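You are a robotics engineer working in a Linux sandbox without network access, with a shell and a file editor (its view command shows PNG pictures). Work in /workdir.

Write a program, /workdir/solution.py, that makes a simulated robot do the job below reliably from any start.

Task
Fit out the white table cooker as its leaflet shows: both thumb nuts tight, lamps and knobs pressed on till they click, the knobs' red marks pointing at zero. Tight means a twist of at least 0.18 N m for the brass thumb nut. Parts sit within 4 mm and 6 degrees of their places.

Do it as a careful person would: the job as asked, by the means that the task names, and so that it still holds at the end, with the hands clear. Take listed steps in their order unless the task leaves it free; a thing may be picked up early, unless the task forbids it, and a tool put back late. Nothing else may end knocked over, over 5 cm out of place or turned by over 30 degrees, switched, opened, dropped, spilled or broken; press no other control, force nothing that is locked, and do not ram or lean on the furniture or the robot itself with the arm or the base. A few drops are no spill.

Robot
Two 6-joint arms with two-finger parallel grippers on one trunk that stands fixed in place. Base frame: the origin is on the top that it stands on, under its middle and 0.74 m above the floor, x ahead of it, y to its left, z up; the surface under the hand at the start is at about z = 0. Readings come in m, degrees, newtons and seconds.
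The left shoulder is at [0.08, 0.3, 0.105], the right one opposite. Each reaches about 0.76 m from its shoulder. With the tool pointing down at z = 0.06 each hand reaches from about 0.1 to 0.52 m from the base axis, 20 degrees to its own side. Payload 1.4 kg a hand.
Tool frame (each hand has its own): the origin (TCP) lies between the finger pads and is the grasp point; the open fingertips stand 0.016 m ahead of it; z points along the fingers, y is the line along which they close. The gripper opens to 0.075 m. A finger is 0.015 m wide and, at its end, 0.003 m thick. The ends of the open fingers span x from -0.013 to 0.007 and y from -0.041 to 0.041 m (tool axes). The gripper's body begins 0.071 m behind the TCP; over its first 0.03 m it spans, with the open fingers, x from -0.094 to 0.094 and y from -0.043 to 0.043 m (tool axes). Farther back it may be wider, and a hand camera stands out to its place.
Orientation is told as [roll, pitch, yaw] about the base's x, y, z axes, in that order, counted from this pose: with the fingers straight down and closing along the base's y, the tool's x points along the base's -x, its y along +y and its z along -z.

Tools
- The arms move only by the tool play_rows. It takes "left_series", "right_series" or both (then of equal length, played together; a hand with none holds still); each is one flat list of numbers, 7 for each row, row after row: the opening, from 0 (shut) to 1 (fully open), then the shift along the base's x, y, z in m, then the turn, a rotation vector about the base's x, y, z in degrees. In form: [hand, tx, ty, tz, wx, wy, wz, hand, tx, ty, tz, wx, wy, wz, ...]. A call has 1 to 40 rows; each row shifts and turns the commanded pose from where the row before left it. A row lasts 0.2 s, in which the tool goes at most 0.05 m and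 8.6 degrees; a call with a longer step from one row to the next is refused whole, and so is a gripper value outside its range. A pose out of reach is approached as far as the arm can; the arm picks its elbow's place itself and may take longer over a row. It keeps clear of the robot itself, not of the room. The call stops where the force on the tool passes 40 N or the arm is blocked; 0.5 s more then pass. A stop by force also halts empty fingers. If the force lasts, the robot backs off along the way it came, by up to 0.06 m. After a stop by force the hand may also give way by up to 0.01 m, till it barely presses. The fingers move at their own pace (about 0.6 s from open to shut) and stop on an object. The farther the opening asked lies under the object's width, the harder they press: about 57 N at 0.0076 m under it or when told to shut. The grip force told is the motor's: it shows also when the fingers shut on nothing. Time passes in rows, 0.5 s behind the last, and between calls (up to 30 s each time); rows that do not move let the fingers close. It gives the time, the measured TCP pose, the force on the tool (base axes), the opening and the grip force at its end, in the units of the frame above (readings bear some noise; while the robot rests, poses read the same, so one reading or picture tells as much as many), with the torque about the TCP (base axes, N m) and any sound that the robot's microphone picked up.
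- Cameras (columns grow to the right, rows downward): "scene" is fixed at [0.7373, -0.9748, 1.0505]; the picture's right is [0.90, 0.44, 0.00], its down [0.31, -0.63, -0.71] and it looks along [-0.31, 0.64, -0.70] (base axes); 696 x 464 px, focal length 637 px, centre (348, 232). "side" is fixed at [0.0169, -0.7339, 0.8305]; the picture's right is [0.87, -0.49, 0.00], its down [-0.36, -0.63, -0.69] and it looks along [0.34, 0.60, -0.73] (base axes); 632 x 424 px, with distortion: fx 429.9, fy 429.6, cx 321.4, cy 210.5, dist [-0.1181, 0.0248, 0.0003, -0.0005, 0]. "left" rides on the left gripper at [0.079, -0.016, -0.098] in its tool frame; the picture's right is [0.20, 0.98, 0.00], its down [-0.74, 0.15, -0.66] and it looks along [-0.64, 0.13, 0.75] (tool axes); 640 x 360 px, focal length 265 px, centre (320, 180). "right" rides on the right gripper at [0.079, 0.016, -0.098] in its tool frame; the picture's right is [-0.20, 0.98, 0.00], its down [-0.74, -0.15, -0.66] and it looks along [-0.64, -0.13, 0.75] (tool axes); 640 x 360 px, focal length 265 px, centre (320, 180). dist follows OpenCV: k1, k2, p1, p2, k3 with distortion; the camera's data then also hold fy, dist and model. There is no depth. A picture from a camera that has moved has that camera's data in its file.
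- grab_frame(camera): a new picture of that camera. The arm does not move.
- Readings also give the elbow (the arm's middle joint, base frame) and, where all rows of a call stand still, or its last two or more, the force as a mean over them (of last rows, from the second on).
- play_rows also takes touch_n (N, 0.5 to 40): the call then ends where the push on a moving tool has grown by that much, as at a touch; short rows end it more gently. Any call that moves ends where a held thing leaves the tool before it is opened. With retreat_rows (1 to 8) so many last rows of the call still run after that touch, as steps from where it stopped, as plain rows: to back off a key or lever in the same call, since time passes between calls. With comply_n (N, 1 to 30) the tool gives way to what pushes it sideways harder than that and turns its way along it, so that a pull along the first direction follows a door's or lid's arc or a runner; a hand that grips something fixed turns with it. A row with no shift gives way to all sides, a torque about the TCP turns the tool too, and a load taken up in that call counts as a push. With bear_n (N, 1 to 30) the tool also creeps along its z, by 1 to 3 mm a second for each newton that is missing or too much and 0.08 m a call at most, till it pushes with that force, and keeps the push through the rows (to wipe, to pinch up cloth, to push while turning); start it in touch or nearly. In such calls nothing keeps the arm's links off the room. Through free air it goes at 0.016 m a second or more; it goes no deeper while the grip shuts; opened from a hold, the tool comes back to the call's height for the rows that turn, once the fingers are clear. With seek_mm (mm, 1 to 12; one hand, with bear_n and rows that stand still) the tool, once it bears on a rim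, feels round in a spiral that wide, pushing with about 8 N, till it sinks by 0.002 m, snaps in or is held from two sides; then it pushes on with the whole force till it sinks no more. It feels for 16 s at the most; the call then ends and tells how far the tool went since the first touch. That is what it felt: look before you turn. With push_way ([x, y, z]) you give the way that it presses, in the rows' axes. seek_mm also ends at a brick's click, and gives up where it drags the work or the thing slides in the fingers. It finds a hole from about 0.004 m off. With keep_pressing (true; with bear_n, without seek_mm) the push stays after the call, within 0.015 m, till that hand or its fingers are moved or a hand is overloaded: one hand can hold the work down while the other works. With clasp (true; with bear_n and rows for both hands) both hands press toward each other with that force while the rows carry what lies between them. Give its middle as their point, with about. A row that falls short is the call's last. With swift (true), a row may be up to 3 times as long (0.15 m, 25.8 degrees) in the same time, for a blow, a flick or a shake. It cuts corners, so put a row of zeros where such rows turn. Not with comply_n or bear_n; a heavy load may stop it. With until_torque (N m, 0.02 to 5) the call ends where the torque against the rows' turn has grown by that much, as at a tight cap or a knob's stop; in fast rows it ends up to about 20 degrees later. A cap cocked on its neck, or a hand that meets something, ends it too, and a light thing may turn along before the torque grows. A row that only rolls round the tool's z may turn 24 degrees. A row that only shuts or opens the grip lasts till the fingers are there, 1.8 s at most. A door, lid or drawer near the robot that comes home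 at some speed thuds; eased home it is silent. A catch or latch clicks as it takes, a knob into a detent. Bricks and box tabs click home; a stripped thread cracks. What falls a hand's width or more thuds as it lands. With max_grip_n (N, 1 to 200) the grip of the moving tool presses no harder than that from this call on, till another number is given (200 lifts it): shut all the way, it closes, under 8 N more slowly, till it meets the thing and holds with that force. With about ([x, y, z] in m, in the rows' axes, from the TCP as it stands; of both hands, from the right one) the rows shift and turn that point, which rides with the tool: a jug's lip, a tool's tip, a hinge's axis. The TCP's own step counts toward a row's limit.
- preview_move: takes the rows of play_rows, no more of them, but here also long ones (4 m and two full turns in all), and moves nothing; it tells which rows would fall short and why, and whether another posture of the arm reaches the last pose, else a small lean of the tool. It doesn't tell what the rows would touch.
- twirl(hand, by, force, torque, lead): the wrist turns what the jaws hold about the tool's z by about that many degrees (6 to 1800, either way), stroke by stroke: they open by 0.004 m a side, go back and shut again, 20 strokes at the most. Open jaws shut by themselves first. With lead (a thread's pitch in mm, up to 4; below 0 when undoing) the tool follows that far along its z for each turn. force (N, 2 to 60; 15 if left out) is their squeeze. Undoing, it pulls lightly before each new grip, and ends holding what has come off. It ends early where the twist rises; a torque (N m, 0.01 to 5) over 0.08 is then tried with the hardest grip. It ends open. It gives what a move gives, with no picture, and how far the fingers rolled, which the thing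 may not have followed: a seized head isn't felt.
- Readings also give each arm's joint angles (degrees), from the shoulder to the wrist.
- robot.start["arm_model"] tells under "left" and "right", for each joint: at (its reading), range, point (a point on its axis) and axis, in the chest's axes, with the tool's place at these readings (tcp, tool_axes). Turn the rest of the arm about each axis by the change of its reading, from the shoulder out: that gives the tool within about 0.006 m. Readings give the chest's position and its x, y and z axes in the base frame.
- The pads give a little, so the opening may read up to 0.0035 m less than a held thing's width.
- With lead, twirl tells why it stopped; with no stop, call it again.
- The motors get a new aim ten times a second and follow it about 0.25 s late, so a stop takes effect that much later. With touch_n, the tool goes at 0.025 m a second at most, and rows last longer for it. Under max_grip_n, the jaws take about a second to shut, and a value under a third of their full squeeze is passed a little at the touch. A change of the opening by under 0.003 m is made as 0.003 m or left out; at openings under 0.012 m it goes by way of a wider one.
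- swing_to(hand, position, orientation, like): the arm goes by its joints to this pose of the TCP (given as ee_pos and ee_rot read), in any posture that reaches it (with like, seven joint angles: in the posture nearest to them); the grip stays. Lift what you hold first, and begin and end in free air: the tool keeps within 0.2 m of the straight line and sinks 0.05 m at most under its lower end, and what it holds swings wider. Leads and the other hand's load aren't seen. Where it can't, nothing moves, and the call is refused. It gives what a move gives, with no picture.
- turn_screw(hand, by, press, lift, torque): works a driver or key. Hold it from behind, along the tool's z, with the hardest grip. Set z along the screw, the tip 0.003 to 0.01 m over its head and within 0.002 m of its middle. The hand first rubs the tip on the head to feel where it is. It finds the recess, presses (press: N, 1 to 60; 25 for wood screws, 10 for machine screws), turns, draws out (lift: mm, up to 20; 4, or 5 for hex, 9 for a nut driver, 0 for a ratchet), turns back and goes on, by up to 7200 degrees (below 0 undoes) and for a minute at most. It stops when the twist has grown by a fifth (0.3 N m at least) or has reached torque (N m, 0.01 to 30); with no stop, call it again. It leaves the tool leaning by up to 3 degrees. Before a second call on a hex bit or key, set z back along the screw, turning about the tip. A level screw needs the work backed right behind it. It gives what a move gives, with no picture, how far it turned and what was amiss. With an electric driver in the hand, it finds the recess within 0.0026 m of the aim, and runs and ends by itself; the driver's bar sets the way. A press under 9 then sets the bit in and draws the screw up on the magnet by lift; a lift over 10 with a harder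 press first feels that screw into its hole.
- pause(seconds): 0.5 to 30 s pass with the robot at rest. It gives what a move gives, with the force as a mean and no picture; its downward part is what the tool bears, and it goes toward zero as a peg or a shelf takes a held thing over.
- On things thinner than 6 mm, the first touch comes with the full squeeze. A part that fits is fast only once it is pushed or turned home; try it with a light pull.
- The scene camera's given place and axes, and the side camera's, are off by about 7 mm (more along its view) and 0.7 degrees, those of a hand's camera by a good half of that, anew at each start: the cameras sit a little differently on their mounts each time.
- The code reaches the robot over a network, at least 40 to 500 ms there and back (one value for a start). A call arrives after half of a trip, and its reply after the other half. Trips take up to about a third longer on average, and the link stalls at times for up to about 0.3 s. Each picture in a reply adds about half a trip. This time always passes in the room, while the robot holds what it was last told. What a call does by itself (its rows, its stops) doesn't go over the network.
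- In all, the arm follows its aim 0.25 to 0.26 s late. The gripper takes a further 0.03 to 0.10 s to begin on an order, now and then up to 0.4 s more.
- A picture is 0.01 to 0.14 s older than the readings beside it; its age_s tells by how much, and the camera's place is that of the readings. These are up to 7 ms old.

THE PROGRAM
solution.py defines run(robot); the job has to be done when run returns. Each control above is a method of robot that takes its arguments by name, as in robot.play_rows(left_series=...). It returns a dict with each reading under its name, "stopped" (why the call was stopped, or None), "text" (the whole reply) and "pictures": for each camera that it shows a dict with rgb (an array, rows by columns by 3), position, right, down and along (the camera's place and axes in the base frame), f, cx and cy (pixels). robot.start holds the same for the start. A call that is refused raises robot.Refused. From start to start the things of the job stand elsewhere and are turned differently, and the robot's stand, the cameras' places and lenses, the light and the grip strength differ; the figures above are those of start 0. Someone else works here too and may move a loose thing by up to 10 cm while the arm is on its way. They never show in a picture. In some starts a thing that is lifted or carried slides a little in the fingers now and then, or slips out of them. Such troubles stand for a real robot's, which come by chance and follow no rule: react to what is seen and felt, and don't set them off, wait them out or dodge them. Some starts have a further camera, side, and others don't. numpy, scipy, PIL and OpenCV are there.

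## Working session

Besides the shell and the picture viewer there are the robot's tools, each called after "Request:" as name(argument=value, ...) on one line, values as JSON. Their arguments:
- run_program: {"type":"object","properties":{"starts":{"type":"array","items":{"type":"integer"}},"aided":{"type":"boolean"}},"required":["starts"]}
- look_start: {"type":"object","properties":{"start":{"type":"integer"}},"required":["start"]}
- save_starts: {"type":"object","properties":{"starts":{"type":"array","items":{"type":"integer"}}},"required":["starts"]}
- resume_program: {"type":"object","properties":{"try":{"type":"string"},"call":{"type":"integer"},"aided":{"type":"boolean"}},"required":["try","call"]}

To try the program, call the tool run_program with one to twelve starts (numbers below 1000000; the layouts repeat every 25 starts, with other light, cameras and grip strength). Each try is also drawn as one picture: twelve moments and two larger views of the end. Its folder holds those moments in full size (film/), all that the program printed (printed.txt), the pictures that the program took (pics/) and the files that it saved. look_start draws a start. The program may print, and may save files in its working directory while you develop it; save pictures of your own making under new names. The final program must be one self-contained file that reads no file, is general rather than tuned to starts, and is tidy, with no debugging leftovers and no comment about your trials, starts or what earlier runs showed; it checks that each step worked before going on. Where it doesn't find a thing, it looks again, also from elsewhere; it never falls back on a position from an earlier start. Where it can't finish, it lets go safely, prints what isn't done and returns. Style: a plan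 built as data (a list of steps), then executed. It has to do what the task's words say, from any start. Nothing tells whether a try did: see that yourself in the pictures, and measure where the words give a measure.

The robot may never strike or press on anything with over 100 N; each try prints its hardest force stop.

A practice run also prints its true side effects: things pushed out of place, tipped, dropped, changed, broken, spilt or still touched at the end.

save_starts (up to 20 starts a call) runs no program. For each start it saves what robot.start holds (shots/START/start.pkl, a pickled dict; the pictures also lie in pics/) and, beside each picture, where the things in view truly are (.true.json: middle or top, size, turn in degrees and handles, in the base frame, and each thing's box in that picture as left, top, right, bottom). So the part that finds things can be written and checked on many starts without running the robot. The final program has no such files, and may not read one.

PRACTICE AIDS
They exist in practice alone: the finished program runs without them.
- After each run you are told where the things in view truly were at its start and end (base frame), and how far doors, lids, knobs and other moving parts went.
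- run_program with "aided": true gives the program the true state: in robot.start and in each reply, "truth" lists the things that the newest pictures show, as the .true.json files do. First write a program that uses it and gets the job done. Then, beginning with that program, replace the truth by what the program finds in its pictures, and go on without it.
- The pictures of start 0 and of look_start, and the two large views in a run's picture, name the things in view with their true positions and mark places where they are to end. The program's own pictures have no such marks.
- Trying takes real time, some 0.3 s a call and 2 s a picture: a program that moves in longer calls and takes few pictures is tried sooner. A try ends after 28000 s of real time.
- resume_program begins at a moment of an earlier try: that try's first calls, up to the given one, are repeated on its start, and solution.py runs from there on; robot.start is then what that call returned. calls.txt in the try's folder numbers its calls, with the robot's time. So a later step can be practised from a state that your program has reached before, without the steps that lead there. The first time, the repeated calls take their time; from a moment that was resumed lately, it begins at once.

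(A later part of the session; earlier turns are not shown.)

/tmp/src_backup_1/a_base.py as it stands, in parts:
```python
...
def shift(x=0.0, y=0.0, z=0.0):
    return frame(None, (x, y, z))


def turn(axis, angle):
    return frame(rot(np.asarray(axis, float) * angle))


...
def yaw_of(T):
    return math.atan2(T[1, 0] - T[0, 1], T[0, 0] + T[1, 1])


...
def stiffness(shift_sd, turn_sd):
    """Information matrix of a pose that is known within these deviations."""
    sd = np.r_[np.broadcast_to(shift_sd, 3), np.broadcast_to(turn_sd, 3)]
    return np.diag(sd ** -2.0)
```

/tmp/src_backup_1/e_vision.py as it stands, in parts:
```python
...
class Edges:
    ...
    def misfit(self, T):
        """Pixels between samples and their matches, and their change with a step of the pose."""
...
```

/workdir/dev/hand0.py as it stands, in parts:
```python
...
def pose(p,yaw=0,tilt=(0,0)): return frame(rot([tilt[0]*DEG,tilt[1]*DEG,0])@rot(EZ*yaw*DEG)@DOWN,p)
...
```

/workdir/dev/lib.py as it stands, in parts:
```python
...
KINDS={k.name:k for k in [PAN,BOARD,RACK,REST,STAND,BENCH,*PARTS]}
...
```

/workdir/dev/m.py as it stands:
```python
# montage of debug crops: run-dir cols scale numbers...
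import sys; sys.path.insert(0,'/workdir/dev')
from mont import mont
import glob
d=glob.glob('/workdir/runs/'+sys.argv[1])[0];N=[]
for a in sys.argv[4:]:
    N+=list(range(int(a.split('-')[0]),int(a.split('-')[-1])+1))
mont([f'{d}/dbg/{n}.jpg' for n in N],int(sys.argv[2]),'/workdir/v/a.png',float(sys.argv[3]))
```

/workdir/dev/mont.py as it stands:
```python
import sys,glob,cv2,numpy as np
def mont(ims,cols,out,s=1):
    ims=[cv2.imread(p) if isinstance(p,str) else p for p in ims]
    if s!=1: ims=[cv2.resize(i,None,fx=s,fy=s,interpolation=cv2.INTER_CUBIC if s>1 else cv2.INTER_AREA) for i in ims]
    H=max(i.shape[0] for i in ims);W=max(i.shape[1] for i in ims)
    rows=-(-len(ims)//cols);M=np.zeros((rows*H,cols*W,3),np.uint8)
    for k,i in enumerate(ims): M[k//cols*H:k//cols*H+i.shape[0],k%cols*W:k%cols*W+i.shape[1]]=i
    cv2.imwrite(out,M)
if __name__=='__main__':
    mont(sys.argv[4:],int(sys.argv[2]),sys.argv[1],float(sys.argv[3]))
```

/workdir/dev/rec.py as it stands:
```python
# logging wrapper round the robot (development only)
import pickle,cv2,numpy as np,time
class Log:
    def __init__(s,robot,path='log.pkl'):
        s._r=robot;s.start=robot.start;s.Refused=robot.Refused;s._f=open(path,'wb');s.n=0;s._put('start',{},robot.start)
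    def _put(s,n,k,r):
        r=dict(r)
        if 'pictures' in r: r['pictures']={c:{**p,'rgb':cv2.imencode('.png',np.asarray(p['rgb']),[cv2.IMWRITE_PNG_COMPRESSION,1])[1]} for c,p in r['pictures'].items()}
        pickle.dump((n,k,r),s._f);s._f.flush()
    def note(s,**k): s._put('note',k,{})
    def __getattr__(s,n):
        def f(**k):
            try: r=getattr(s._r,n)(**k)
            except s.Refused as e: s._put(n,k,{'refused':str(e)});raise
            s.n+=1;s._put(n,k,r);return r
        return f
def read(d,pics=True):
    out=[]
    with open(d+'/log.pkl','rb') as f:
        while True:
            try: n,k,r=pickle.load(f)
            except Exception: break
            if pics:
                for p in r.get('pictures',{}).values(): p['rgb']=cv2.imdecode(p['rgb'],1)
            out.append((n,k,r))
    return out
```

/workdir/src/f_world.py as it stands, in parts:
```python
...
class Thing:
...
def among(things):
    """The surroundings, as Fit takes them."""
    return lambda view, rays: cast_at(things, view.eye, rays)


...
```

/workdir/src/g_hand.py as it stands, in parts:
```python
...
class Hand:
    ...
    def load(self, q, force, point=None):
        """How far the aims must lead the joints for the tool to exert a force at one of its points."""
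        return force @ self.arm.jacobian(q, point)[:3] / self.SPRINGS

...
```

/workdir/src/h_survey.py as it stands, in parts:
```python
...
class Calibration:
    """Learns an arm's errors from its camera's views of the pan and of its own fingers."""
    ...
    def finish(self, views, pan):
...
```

```bash
cd /workdir; export OMP_NUM_THREADS=1; python3 dev/m.py 013_start67 4 1.2 24-31; cp v/a.png v/b.png; python3 dev/m.py 013_start51 4 1.2 216-223
```

```text
(no output)
```

View /workdir/v/b.png

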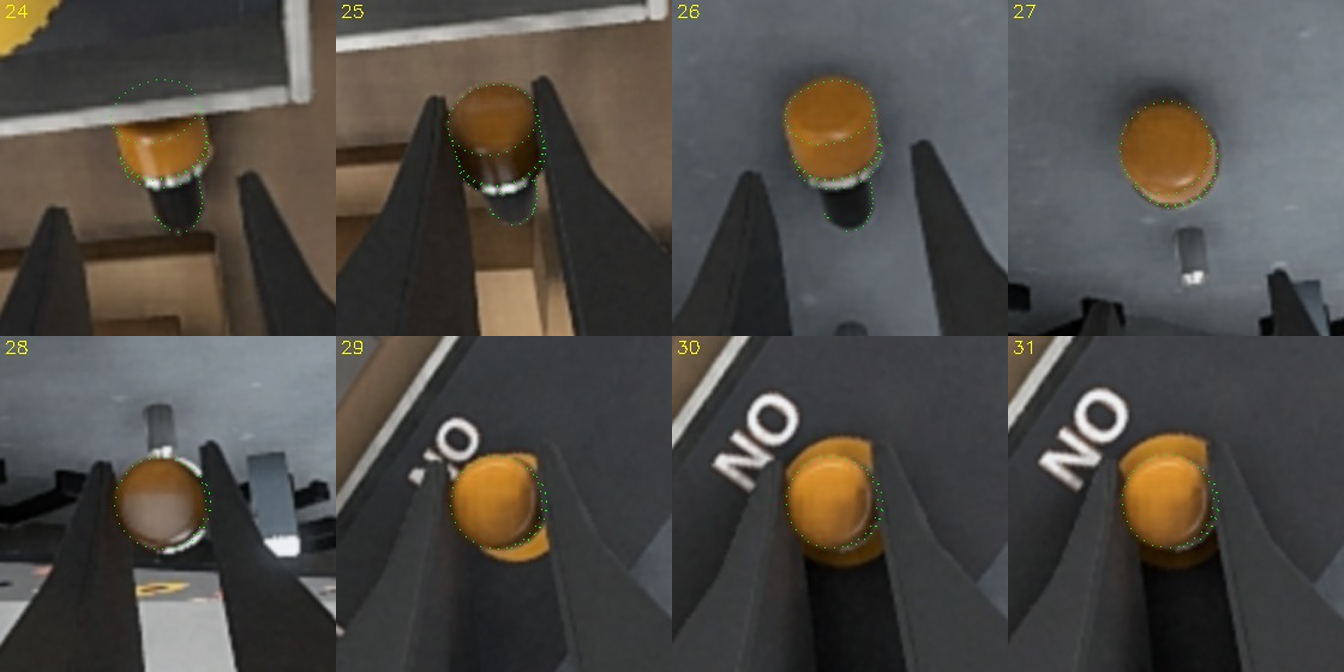

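View /workdir/v/a.png

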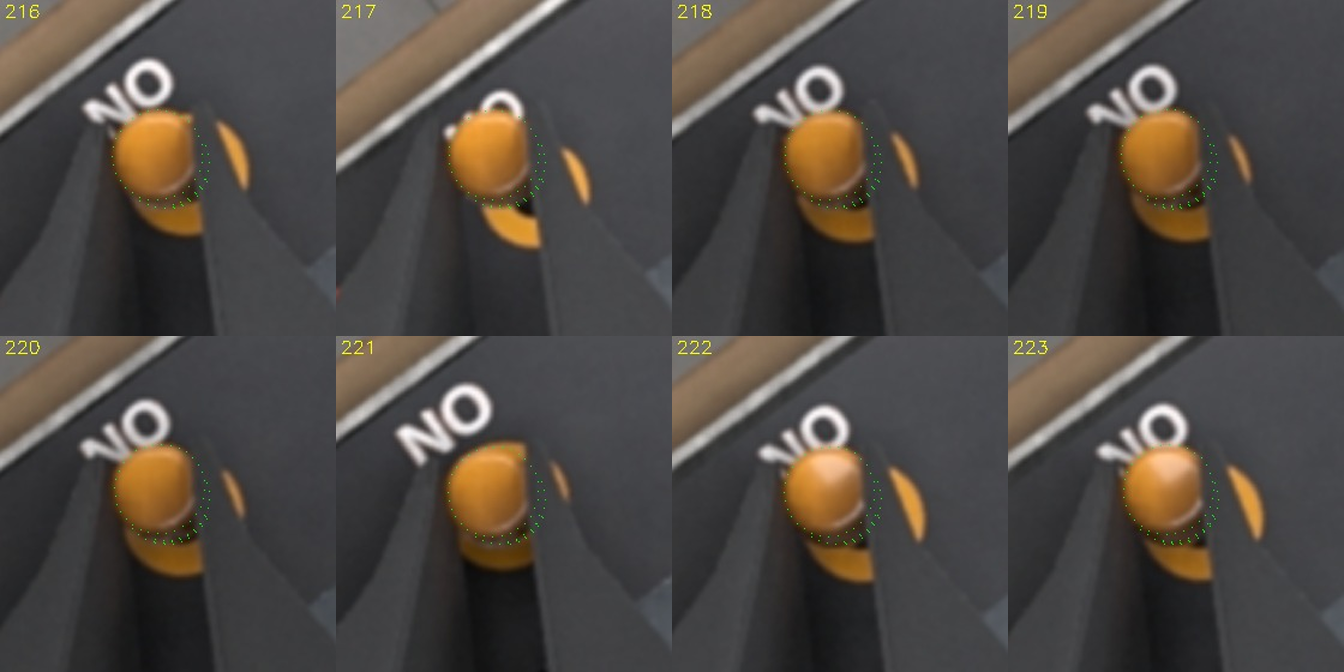

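```bash
cd /workdir; export OMP_NUM_THREADS=1; cat > dev/t11.py <<'EOF'
from lib import *
import rec
for s in (51,57,67):
    L=rec.read('/workdir/runs/013_start%d'%s,False);prev=None
    for i,(n,k,r) in enumerate(L):
        if n=='twirl':
            h=k['hand'];p=L[i-1][2]
            if 'refused' in r: print(s,'refused',r['refused']);continue
            f=lambda r:'pos %s rot %s j %s w %.1f'%(np.round(np.array(r[h+'_ee_pos'])*1e3,1),r[h+'_ee_rot'],r[h+'_joint angles'],r[h+'_grip_width']*1e3)
            if L[i-2][0]!='twirl': print(s,h,'  from',f(p))
            print(s,k['by'],k['lead'],'dt %.0f'%(r['t']-p['t']),f(r),r.get('fingers rolled'),r.get('strokes'),str(r['stopped'])[:60],r.get('heard'))
    print(r['text'][-300:] if 0 else '')
t=json.load(open('/workdir/shots/0/pics/000_scene.true.json'))
print([(a['name'],a['size'],a['foot_top_z']) for a in t['things'] if 'spring' not in a['name']])
EOF
python3 dev/t11.py | cut -c1-250
```

```text
Traceback (most recent call last):
  File "/workdir/dev/t11.py", line 10, in <module>
    if L[i-2][0]!='twirl': print(s,h,'  from',f(p))
                                              ~^^^
  File "/workdir/dev/t11.py", line 9, in <lambda>
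    f=lambda r:'pos %s rot %s j %s w %.1f'%(np.round(np.array(r[h+'_ee_pos'])*1e3,1),r[h+'_ee_rot'],r[h+'_joint angles'],r[h+'_grip_width']*1e3)
                                                              ~^^^^^^^^^^^^^
KeyError: 'right_ee_pos'
```

```bash
cd /workdir; export OMP_NUM_THREADS=1; sed -i "s/^    L=rec.read(\(.*\));prev=None/    L=[x for x in rec.read(\1) if x[0]!='grab_frame']/; s/if L\[i-2\]\[0\]/if L[i-1][0]/" dev/t11.py; python3 dev/t11.py | cut -c1-420
```

```text
51 right   from pos [ 452.9 -115.1   60.1] rot [0.8, -4.5, 133.3] j [29.2, 36.9, 0.0, 69.9, 75.1, 85.9, -104.2] w 24.7
51 360 0.8 dt 20 pos [ 453.9 -113.2   61.2] rot [-1.6, 3.5, -45.4] j [19.2, 46.8, 0.0, 54.2, 82.0, 87.5, 64.5] w 38.8 360.0 3 None None
51 720 0.8 dt 64 pos [ 453.7 -111.9   65.7] rot [-3.6, 2.1, -70.7] j [19.0, 42.0, 0.0, 61.1, 80.5, 88.0, 89.5] w 39.9 380.0 8 None None
51 1800 0.8 dt 61 pos [ 454.  -113.3   71.9] rot [-3.3, 1.3, -65.4] j [19.2, 43.0, 0.0, 58.0, 82.5, 89.0, 84.6] w 37.2 210.0 7 None None
51 1800 0.8 dt 4 pos [ 453.2 -112.6   70.3] rot [-3.5, 1.4, -66.0] j [19.3, 43.0, 0.0, 58.3, 82.4, 88.9, 85.2] w 23.6 0.0 0 the arm has no room for the strokes None
51 1800 0.8 dt 3 pos [ 453.2 -112.6   70.4] rot [-3.5, 1.4, -66.0] j [19.3, 43.0, 0.0, 58.3, 82.4, 88.9, 85.2] w 23.6 0.0 0 the arm has no room for the strokes None
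51 1800 0.8 dt 3 pos [ 453.2 -112.6   70.4] rot [-3.5, 1.4, -66.0] j [19.3, 43.0, 0.0, 58.3, 82.4, 88.9, 85.2] w 23.6 0.0 0 the arm has no room for the strokes None
51 1800 0.8 dt 3 pos [ 453.2 -112.6   70.3] rot [-3.5, 1.3, -66.0] j [19.3, 43.0, 0.0, 58.3, 82.4, 88.9, 85.2] w 23.6 0.0 0 the arm has no room for the strokes None
51 1800 0.8 dt 3 pos [ 453.2 -112.6   70.3] rot [-3.5, 1.3, -66.0] j [19.3, 43.0, 0.0, 58.3, 82.4, 88.9, 85.2] w 23.6 0.0 0 the arm has no room for the strokes None

57 right   from pos [ 433.4 -175.9   73.5] rot [4.1, -0.9, -45.7] j [12.4, 28.7, 0.0, 80.3, 67.1, 88.6, 58.1] w 24.7
57 360 1.5 dt 29 pos [ 432.  -172.1   64.1] rot [2.7, -0.2, -44.2] j [13.1, 30.7, 0.0, 79.5, 67.5, 88.7, 57.2] w 38.7 360.0 3 None None
57 720 1.5 dt 53 pos [ 430.6 -171.5   58.9] rot [2.6, -1.3, -41.4] j [13.7, 30.4, 0.0, 80.8, 65.9, 89.6, 55.1] w 37.7 720.0 5 None None
57 1800 1.5 dt 65 pos [ 431.9 -172.    58.2] rot [3.1, 0.6, -77.5] j [12.3, 24.6, 0.0, 90.0, 62.3, 89.3, 89.9] w 37.7 940.0 6 None None
57 1800 1.5 dt 43 pos [ 443.4 -159.5   55.9] rot [-0.8, -8.5, 53.8] j [21.8, 32.6, 0.0, 77.4, 62.3, 86.2, -31.6] w 0.1 278.0 3 the grip shut on nothing None
57 1800 1.5 dt 2 pos [ 443.4 -159.5   55.9] rot [-0.8, -8.5, 53.8] j [21.8, 32.6, 0.0, 77.4, 62.3, 86.2, -31.6] w 0.1 0.0 0 the jaws are shut, and hold nothing None
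57 1800 1.5 dt 2 pos [ 443.4 -159.5   55.9] rot [-0.8, -8.5, 53.8] j [21.8, 32.6, 0.0, 77.4, 62.3, 86.2, -31.6] w 0.1 0.0 0 the jaws are shut, and hold nothing None
57 1800 1.5 dt 2 pos [ 443.4 -159.5   55.9] rot [-0.8, -8.5, 53.8] j [21.8, 32.6, 0.0, 77.4, 62.3, 86.2, -31.6] w 0.1 0.0 0 the jaws are shut, and hold nothing None
57 1800 1.5 dt 2 pos [ 443.4 -159.5   55.9] rot [-0.8, -8.5, 53.8] j [21.8, 32.6, 0.0, 77.4, 62.3, 86.2, -31.6] w 0.1 0.0 0 the jaws are shut, and hold nothing None

67 right   from pos [ 452.5 -159.7   74.6] rot [2.3, -6.3, 2.3] j [17.8, 36.9, 0.0, 66.5, 69.9, 89.4, 15.4] w 23.4
67 360 0.8 dt 30 pos [ 457.3 -155.    59.3] rot [1.5, -6.2, 5.2] j [18.7, 39.1, 0.0, 66.3, 68.3, 90.0, 13.4] w 36.8 360.0 3 None None
67 720 0.8 dt 63 pos [ 455.7 -155.    57.6] rot [1.3, -6.7, 9.1] j [19.0, 38.4, 0.0, 67.8, 67.0, 89.9, 9.9] w 37.8 720.0 6 None None
67 1800 0.8 dt 64 pos [ 459.9 -153.5   62.8] rot [6.2, 2.3, -88.7] j [14.0, 26.4, 0.0, 86.8, 60.2, 89.1, 102.9] w 57.9 631.0 7 None None
67 1800 0.8 dt 80 pos [ 454.9 -158.3   56.8] rot [0.8, -6.7, 15.8] j [19.2, 38.2, 0.0, 68.3, 66.8, 89.5, 3.3] w 57.3 659.0 6 the twist at the wrist rose to the torque asked for None

[('table cooker pan', [0.406, 0.286, 0.053], [0.0, 0.053]), ('cooker element', [0.189, 0.165, 0.029], [0.008, 0.037]), ('energy regulator', [0.042, 0.034, 0.047], [0.008, 0.055]), ('cooker element', [0.189, 0.165, 0.029], [0.008, 0.037]), ('energy regulator', [0.042, 0.034, 0.047], [0.008, 0.055]), ('porcelain terminal block', [0.042, 0.022, 0.02], [0.008, 0.028]), ('suppressor capacitor', [0.026, 0.015, 0.022], [0.0
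```

```bash
cd /workdir; export OMP_NUM_THREADS=1; cp -r src /tmp/src_backup_2
cat dev/sv.py; cat dev/s2.py; cat dev/s2.sh
```

```text
from lib import *
import lib
def load(d):
    th,views,logs=pickle.load(open(d+'/survey.pkl','rb'))
    return th,views,logs
def truths(s):
    o={}
    for f in glob.glob(f'/workdir/shots/{s%25}/pics/*.true.json'):
        for t in json.load(open(f))['things']: o[tuple(t['centre'])]=t
    return list(o.values())
def to_true(s,pan):
    t=[t for t in truths(s) if 'pan' in t['name']][0]
    return shift(*t['centre'][:2])@turn(EZ,(t['yaw']-90)*DEG)@inv(pan)
SURV=sorted(glob.glob('/workdir/runs/011_start*'))
def world(s):
    th,views,logs=load(f'/workdir/runs/011_start{s}')
    return [Thing(KINDS[n],p) for n,p in th],views
ALLS=[int(d.split('start')[1]) for d in SURV]
from sv import *
args=[a for a in sys.argv[1:] if a!='v'];lib.TRACE=1+('v' in sys.argv)
RES={}
for s in list(map(int,args)) or ALLS:
    th,views=world(s);pan=th[0].pose;M=to_true(s,pan);t=time.time()
    want=[PANEL,*[ELEMENT,REGULATOR,NUT,KNOB]*2,*[SPRING]*6,*LAMPS.values(),CAPACITOR,TERMINAL]
    F=search(want,views,th,pan[:2,3]+[-0.03,0],(.23,.56));RES[s]=[(f.kind.name,f.pose) for f in F]
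    for f in F: want.remove(f.kind)
    print(s,'%.1fs'%(time.time()-t),'missing',[k.name for k in want]);TR=truths(s);errs=[]
    mid=lambda f:f.middle if f.kind is not ELEMENT else apply(f.pose,[-.012,0,.0145])
    pairs=[(m,np.array(min(TR,key=lambda t:norm(t['centre']-m))['centre'])) for m in (apply(M,mid(f)) for f in F)];pairs=[p for p in pairs if norm(p[0]-p[1])<.007]
    c=apply(M,pan[:3,3]);a=np.median([np.cross(p-c,q-p)[2]/norm(p-c)**2 for p,q in pairs]);M=shift(*c)@turn(EZ,a)@shift(*-c)@M
    for f in F:
        m=apply(M,f.middle if f.kind is not ELEMENT else apply(f.pose,[-.012,0,.0145]));tr=min(TR,key=lambda t:norm(t['centre']-m));e=(m-tr['centre'])/MM;tilt=math.acos(f.pose[2,2].clip(-1,1))/DEG
        line='  %-16s'%f.kind.name+str((m/MM).round())+' tilt %.0f yaw %.0f'%(tilt,yaw_of(M@f.pose)/DEG)+' sup %.2f mean %.1f'%(f.support,f.mean)
        if norm(e)<18:
            t2=min(tilt,180-tilt) if f.kind in(SPRING,CAPACITOR) else tilt
            dy=wrap(yaw_of(M@f.pose)-(tr['yaw']-(180 if f.kind is ELEMENT else 90))*DEG,2*math.pi/(2 if f.kind in(CAPACITOR,TERMINAL) else 1))/DEG if tr['tilt']<5 and not f.kind.spins else 0
            errs.append(e)
            if f.support<.5 or norm(e)>2.5 or abs(t2-tr['tilt'])>5 or abs(dy)>6 or f.kind.name.split()[-1] not in tr['name']: print(line,'BAD',tr['name'],e.round(1),tr['tilt'],round(dy))
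        elif f.kind not in(NUT,KNOB,*LAMPS.values()): print(line,'FALSE')
        elif tilt>1 or f.support<.55: print(line)
    pickle.dump(RES[s],open(f'/tmp/RES{s}.pkl','wb'))
export OMP_NUM_THREADS=1; cd /workdir
(python3 dev/s2.py 51 56 57 58 60 61 > /tmp/o1 2>&1 &  python3 dev/s2.py 62 64 65 67 69 73 > /tmp/o2 2>&1; wait); cat /tmp/o1 /tmp/o2
```

```bash
cd /workdir; export OMP_NUM_THREADS=1; cat > dev/c2.py <<'EOF'
# recalibrate recorded surveys with other priors; how well do the board views then agree with the boards?
from sv import *
def prior(new):
    Arm.TYPICAL=np.r_[np.zeros(18), np.array([-0.146, 0, 0, 0, 0, 0]) * DEG, np.zeros(6)]
    if new:
        Arm.TYPICAL=np.r_[np.zeros(12), np.array([0.04, 0.04, 0.045, 0.45, 0.7, 0.5, -0.17, -0.05, -0.04, -0.03, -0.06, -0.04]) * DEG, np.zeros(6)]
        Arm.SPREAD=np.r_[0.03, 0.03, 0.01, np.array([1.2, 1.2, 4]) * DEG, np.full(6, 2.2 * DEG),
                   np.array([0.001, 0.02, 0.025, 0.22, 0.35, 0.4]) * DEG, np.full(6, 0.05 * DEG),np.full(3, 4 * MM), np.full(3, 0.35 * DEG)]
prior(int(sys.argv[1]));OUT=[]
for d in sorted(glob.glob('/workdir/runs/013_*')):
    th,views,_=load(d);th=[Thing(KINDS[n],p) for n,p in th];pan=th[0].pose
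    for side,kind in((-1,RACK),(1,BOARD)):
        V=[v for v in views if v.arm.side==side];arm=V[0].arm;c=Calibration(arm)
        for v in V: c.add(v,pan)
        c.finish(V,pan)
        B=[t for t in th if t.kind is kind][0];o=[t for t in th if t is not B]
        f=Fit(kind.shape,B.pose,V[-7:],stiffness([3*MM,3*MM,5*MM],[2*DEG,2*DEG,DEG]),(4,3,2),among(o))
        g=gap(f.pose,shift(*f.pose[:2,3])@turn(EZ,yaw_of(f.pose)))
        e=np.concatenate([x.misfit(f.pose)[0][x.weight>.5] for x in f.edges])
        OUT.append(np.r_[side,g[2]/MM,g[3:5]/DEG,f.support,np.median(np.abs(e))])
O=np.array(OUT)
for s in(-1,1): print(s,'z rx ry sup med: mean',O[O[:,0]==s,1:].mean(0),'sd',O[O[:,0]==s,1:].std(0))
EOF
(python3 dev/c2.py 0 > /tmp/o1 2>&1 & python3 dev/c2.py 1 > /tmp/o2 2>&1; wait); cat /tmp/o1 /tmp/o2
```

```text
-1 z rx ry sup med: mean [-0.486 -0.116 -0.183  0.782  0.389] sd [0.618 0.33  0.134 0.038 0.055]
1 z rx ry sup med: mean [-0.57   0.217 -0.097  0.633  0.299] sd [0.383 0.212 0.121 0.066 0.106]
-1 z rx ry sup med: mean [-0.521 -0.125 -0.184  0.784  0.388] sd [0.606 0.318 0.121 0.039 0.057]
1 z rx ry sup med: mean [-0.564  0.207 -0.092  0.636  0.309] sd [0.322 0.206 0.119 0.066 0.094]
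```

```bash
cd /workdir; for s in 012_start56 013_start{51,52,53,57,58,61,65,67,69}; do grep -a "pan sup" runs/$s/trace.txt | awk -v s=$s '{print $4,$6}' | sort -n | awk -v s=$s '{a[NR]=$1;c[NR]=$2} END{print s,NR,"min",a[1],c[1],a[2],c[2],"q10",a[int(NR*.1)+1],"med",a[int(NR/2)],c[int(NR/2)]}'; done; grep -a "pan sup" runs/013_start69/trace.txt | sed -n '60,200p' | awk 'NR%5==0' | cut -c1-80; grep -a "pan sup" runs/013_*/trace.txt | awk '{print $7}' | sort -n | sed -n '1p;5p;20p;50p'
```

```text
012_start56 56 min 0.60 274 0.71 215 q10 0.73 med 0.86 356
013_start51 139 min 0.09 155 0.40 111 q10 0.55 med 0.83 312
013_start52 90 min 0.46 289 0.51 282 q10 0.68 med 0.76 255
013_start53 154 min 0.58 208 0.58 234 q10 0.61 med 0.79 224
013_start57 65 min 0.59 258 0.60 245 q10 0.76 med 0.84 131
013_start58 133 min 0.74 271 0.75 264 q10 0.77 med 0.80 261
013_start61 112 min 0.65 184 0.66 206 q10 0.71 med 0.86 230
013_start65 21 min 0.71 180 0.74 178 q10 0.74 med 0.82 274
013_start67 51 min 0.73 95 0.76 114 q10 0.79 med 0.86 171
013_start69 94 min 0.70 117 0.70 176 q10 0.73 med 0.81 107
 320 pan sup 0.81 n 172 [1.6 0.8 -0.0 | -0.1 -0.1 0.1]
 348 pan sup 0.78 n 104 [1.3 1.1 -0.5 | -0.2 0.1 0.1]
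 383 pan sup 0.71 n 119 [1.1 2.0 0.2 | -0.2 0.1 0.2]
 417 pan sup 0.82 n 97 [-0.7 0.5 0.1 | -0.2 0.1 0.0]
 443 pan sup 0.79 n 115 [-0.3 1.0 0.6 | -0.2 0.1 0.0]
 477 pan sup 0.81 n 98 [-0.7 0.6 0.7 | -0.2 0.1 -0.0]
 503 pan sup 0.78 n 115 [-0.5 1.0 0.0 | -0.2 0.2 0.0]
71
93
99
116
```

```bash
cd /workdir; wc -l src/*.py dev/lib.py dev/drive.py; cat src/a_base.py src/b_arm.py
```

```text
    98 src/a_base.py
   144 src/b_arm.py
   182 src/c_shape.py
   214 src/d_models.py
   190 src/e_vision.py
   327 src/f_world.py
   250 src/g_hand.py
   126 src/h_survey.py
   201 src/i_plan.py
   146 src/j_job.py
   225 src/k_job.py
    38 dev/lib.py
    28 dev/drive.py
  2169 total
import itertools
import math

import cv2
import numpy as np
from scipy import ndimage
from scipy.spatial.transform import Rotation

cv2.setNumThreads(1)

MM = 0.001
DEG = math.pi / 180
EX, EY, EZ = np.eye(3)
HANDS = ("left", "right")
FAR = 9.0
TRACE = False


# ------------------------------------------------------------------------------------------------
# Frames
# ------------------------------------------------------------------------------------------------

def rot(w):
    """Rotation matrix of a rotation vector."""
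    return cv2.Rodrigues(np.asarray(w, float))[0]


def rotvec(R):
    return Rotation.from_matrix(R[:3, :3]).as_rotvec()


def frame(R=None, p=(0, 0, 0)):
    T = np.eye(4)
    if R is not None:
        T[:3, :3] = R
    T[:3, 3] = p
    return T


def shift(x=0.0, y=0.0, z=0.0):
    return frame(None, (x, y, z))


def turn(axis, angle):
    return frame(rot(np.asarray(axis, float) * angle))


def inv(T):
    return frame(T[:3, :3].T, -T[:3, :3].T @ T[:3, 3])


def apply(T, X):
    return np.asarray(X) @ T[:3, :3].T + T[:3, 3]


def unit(v):
    v = np.asarray(v, float)
    return v / np.maximum(np.linalg.norm(v, axis=-1, keepdims=True), 1e-12)


def norm(v):
    return float(np.linalg.norm(v))


def wrap(angle, period=2 * math.pi):
    return (angle + period / 2) % period - period / 2


def moved(T, step):
    """T shifted by step[:3] and turned about its own origin by step[3:], both in outer axes."""
    return frame(rot(step[3:]) @ T[:3, :3], T[:3, 3] + step[:3])


def gap(A, B):
    """The step that takes frame B to frame A."""
    return np.r_[A[:3, 3] - B[:3, 3], rotvec(A[:3, :3] @ B[:3, :3].T)]


def yaw_of(T):
    return math.atan2(T[1, 0] - T[0, 1], T[0, 0] + T[1, 1])


def angle_between(a, b):
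    return math.atan2(norm(np.cross(a, b)), float(np.dot(a, b)))


def swing(a, b):
    """The shortest rotation that takes direction a to direction b."""
    axis = np.cross(a, b)
    if norm(axis) < 1e-9:
        axis = np.cross(a, EX if abs(a[0]) < 0.9 else EY)
    return rot(unit(axis) * angle_between(a, b))


def stiffness(shift_sd, turn_sd):
    """Information matrix of a pose that is known within these deviations."""
    sd = np.r_[np.broadcast_to(shift_sd, 3), np.broadcast_to(turn_sd, 3)]
    return np.diag(sd ** -2.0)


# ------------------------------------------------------------------------------------------------
# Arm geometry, and the errors that lie between its readings and its true pose
# ------------------------------------------------------------------------------------------------

DOWN = np.diag([-1.0, 1.0, -1.0])
JOINT_LOW = np.array([-140, -60, -60, -178, -86, -118]) * DEG
JOINT_HIGH = np.array([140, 118, 85, -2, 88, 118]) * DEG
SHOULDER_OUT, UPPER_ARM, FOREARM, FOREARM_RISE, WRIST_DROP = 0.02, 0.264, 0.245, 0.06, 0.074
WRIST_TO_TCP = np.array([0.044, 0.0, 0.1663])
LINK_MASS = (1.47, 0.98, 0.47, 0.4, 0.75)


def about_axis(k, angle):
    """Rotation matrices about coordinate axis k, for an array of angles."""
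    R = np.zeros(np.shape(angle) + (3, 3))
    i, j = (k + 1) % 3, (k + 2) % 3
    R[..., k, k] = 1
    R[..., i, i] = R[..., j, j] = np.cos(angle)
    R[..., j, i] = np.sin(angle)
    R[..., i, j] = -R[..., j, i]
    return R


class Arm:
    """Joint angles are as the motors read them; true poses are in the frame of the work."""

    BASE, OFFSET, SAG, PLAY, MOUNT = slice(0, 6), slice(6, 12), slice(12, 18), slice(18, 24), slice(24, 30)
    TYPICAL = np.r_[np.zeros(18), np.array([-0.146, 0, 0, 0, 0, 0]) * DEG, np.zeros(6)]
    SPREAD = np.r_[0.03, 0.03, 0.01, np.array([1.2, 1.2, 4]) * DEG, np.full(6, 2.2 * DEG),
                   np.array([0.001, 0.05, 0.05, 0.4, 0.5, 1.3]) * DEG, np.full(6, 0.08 * DEG),
                   np.full(3, 4 * MM), np.full(3, 0.35 * DEG)]

    def __init__(self, shoulder, mount):
        self.shoulder, self.mount_drawn = np.array(shoulder), mount
        self.side = np.sign(self.shoulder[1])
        self.error, self.doubt = self.TYPICAL.copy(), np.diag(self.SPREAD ** 2)
        self.white = np.ones(3, np.float32)

    def chain(self, q):
        """Tool frames as read, with the point and axis of each joint, for an array of postures."""
        q = np.asarray(q)
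        pitch = np.cumsum(q[..., 1:4], -1)
        heading = about_axis(2, q[..., 0])
        upper, fore, wrist = (heading @ about_axis(1, pitch[..., k]) for k in range(3))
        roll = wrist @ about_axis(0, q[..., 4])
        first = self.shoulder + 0 * heading[..., 0]
        second = first + SHOULDER_OUT * heading[..., 0]
        third = second + UPPER_ARM * upper[..., 2]
        fourth = third + FOREARM * fore[..., 0] + FOREARM_RISE * fore[..., 2]
        centre = fourth - WRIST_DROP * wrist[..., 2]
        T = np.zeros(q.shape[:-1] + (4, 4))
        T[..., :3, :3] = roll @ about_axis(2, q[..., 5]) @ DOWN
        T[..., :3, 3] = centre + T[..., :3, :3] @ WRIST_TO_TCP
        T[..., 3, 3] = 1
        across = heading[..., 1]
        return (T, np.stack([first, second, third, fourth, centre, centre], -2),
                np.stack([heading[..., 2], across, across, across, wrist[..., 0], roll[..., 2]], -2))

    def solve(self, T):
        """Joint angles for an array of tool frames as read; NaN beyond the arm's length."""
        R = T[..., :3, :3]
        centre = T[..., :3, 3] - R @ WRIST_TO_TCP - self.shoulder
        heading = np.arctan2(centre[..., 1], centre[..., 0])
        M = about_axis(2, -heading) @ R @ DOWN
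        pitch = np.arctan2(M[..., 0, 2], M[..., 2, 2])
        out = np.hypot(centre[..., 0], centre[..., 1]) - SHOULDER_OUT + WRIST_DROP * np.sin(pitch)
        up = centre[..., 2] + WRIST_DROP * np.cos(pitch)
        fore = math.hypot(FOREARM, FOREARM_RISE)
        cosine = (out ** 2 + up ** 2 - UPPER_ARM ** 2 - fore ** 2) / (2 * UPPER_ARM * fore)
        bend = np.arccos(np.where(np.abs(cosine) < 1, cosine, np.nan))
        lean = np.arctan2(out, up) - np.arctan2(fore * np.sin(bend), UPPER_ARM + fore * np.cos(bend))
        elbow = bend - math.atan2(FOREARM, FOREARM_RISE)
        return np.stack([heading, lean, elbow, pitch - lean - elbow, -np.arcsin(np.clip(M[..., 1, 2], -1, 1)),
                         np.arctan2(M[..., 1, 0], M[..., 1, 1])], -1)

    def weight_torque(self, q):
        T, points, axes = self.chain(q)
        middles = [points[..., 1:3, :].mean(-2), points[..., 2:4, :].mean(-2), points[..., 4, :], points[..., 4, :],
                   T[..., :3, 3] + T[..., :3, :3] @ np.array([-0.03, 0, -0.1])]
        torque = np.zeros(np.shape(q))
        for link, (mass, middle) in enumerate(zip(LINK_MASS, middles)):
            lever = middle[..., None, :] - points
            torque[..., :link + 2] += 9.81 * mass * (lever[..., 0] * axes[..., 1]
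                                                     - lever[..., 1] * axes[..., 0])[..., :link + 2]
        return torque

    def bend(self, q, way):
        return self.error[self.OFFSET] + self.error[self.SAG] * self.weight_torque(q) + self.error[self.PLAY] * way

    @property
    def base(self):
        return moved(frame(None, self.shoulder), self.error[self.BASE]) @ frame(None, -self.shoulder)

    @property
    def mount(self):
        return moved(self.mount_drawn, self.error[self.MOUNT])

    def tool(self, q, way=0):
        """True tool frames; way tells in which sense each joint moved last."""
        return self.base @ self.chain(q + self.bend(q, way))[0]

    def posture(self, T, way=0):
        """Joint readings at which the tool truly is at T."""
        q = self.solve(inv(self.base) @ T)
        return q - self.bend(q - self.error[self.OFFSET], way)

    def jacobian(self, q, point=None):
        """Shift of a point (the TCP by default) and turn of the tool, for each joint's turn."""
        T, points, axes = self.chain(q)
        spot = T[:3, 3] if point is None else apply(T, point)
        return np.vstack([np.cross(axes, spot - points).T, axes.T])

    def camera_slopes(self, q, way):
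        """The true camera frame and its change with each of the errors."""
        true = q + self.bend(q, way)
        base, T = self.base, self.tool(q, way)
        C = T @ self.mount
        by_base = np.eye(6)
        by_base[:3, 3:] = np.cross(np.eye(3), C[:3, 3] - apply(base, self.shoulder)).T
        by_joint = np.kron(np.eye(2), base[:3, :3]) @ self.jacobian(true, self.mount[:3, 3])
        return C, np.hstack([by_base, by_joint, by_joint * self.weight_torque(q), by_joint * way,
                             np.kron(np.eye(2), T[:3, :3])])

    def calibrate(self, sightings, mounts=()):
        """Fits the errors to lists of (q, way, camera frame, information) and of (mount frame, information)."""
        for _ in range(5):
            H = np.diag(self.SPREAD ** -2.0)
            g = H @ (self.TYPICAL - self.error)
            for q, way, seen, information in sightings:
                C, slopes = self.camera_slopes(q, way)
                H += slopes.T @ information @ slopes
                g += slopes.T @ information @ gap(seen, C)
            for seen, information in mounts:
                H[self.MOUNT, self.MOUNT] += information
                g[self.MOUNT] += information @ gap(seen, self.mount)
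            self.error = self.error + np.linalg.solve(H, g)
        self.doubt = np.linalg.inv(H)


def room_in_joints(q):
    """How far the joints are from their limits, for an array of postures."""
    return np.nan_to_num(np.minimum(q - JOINT_LOW, JOINT_HIGH - q), nan=-1).min(-1)
```

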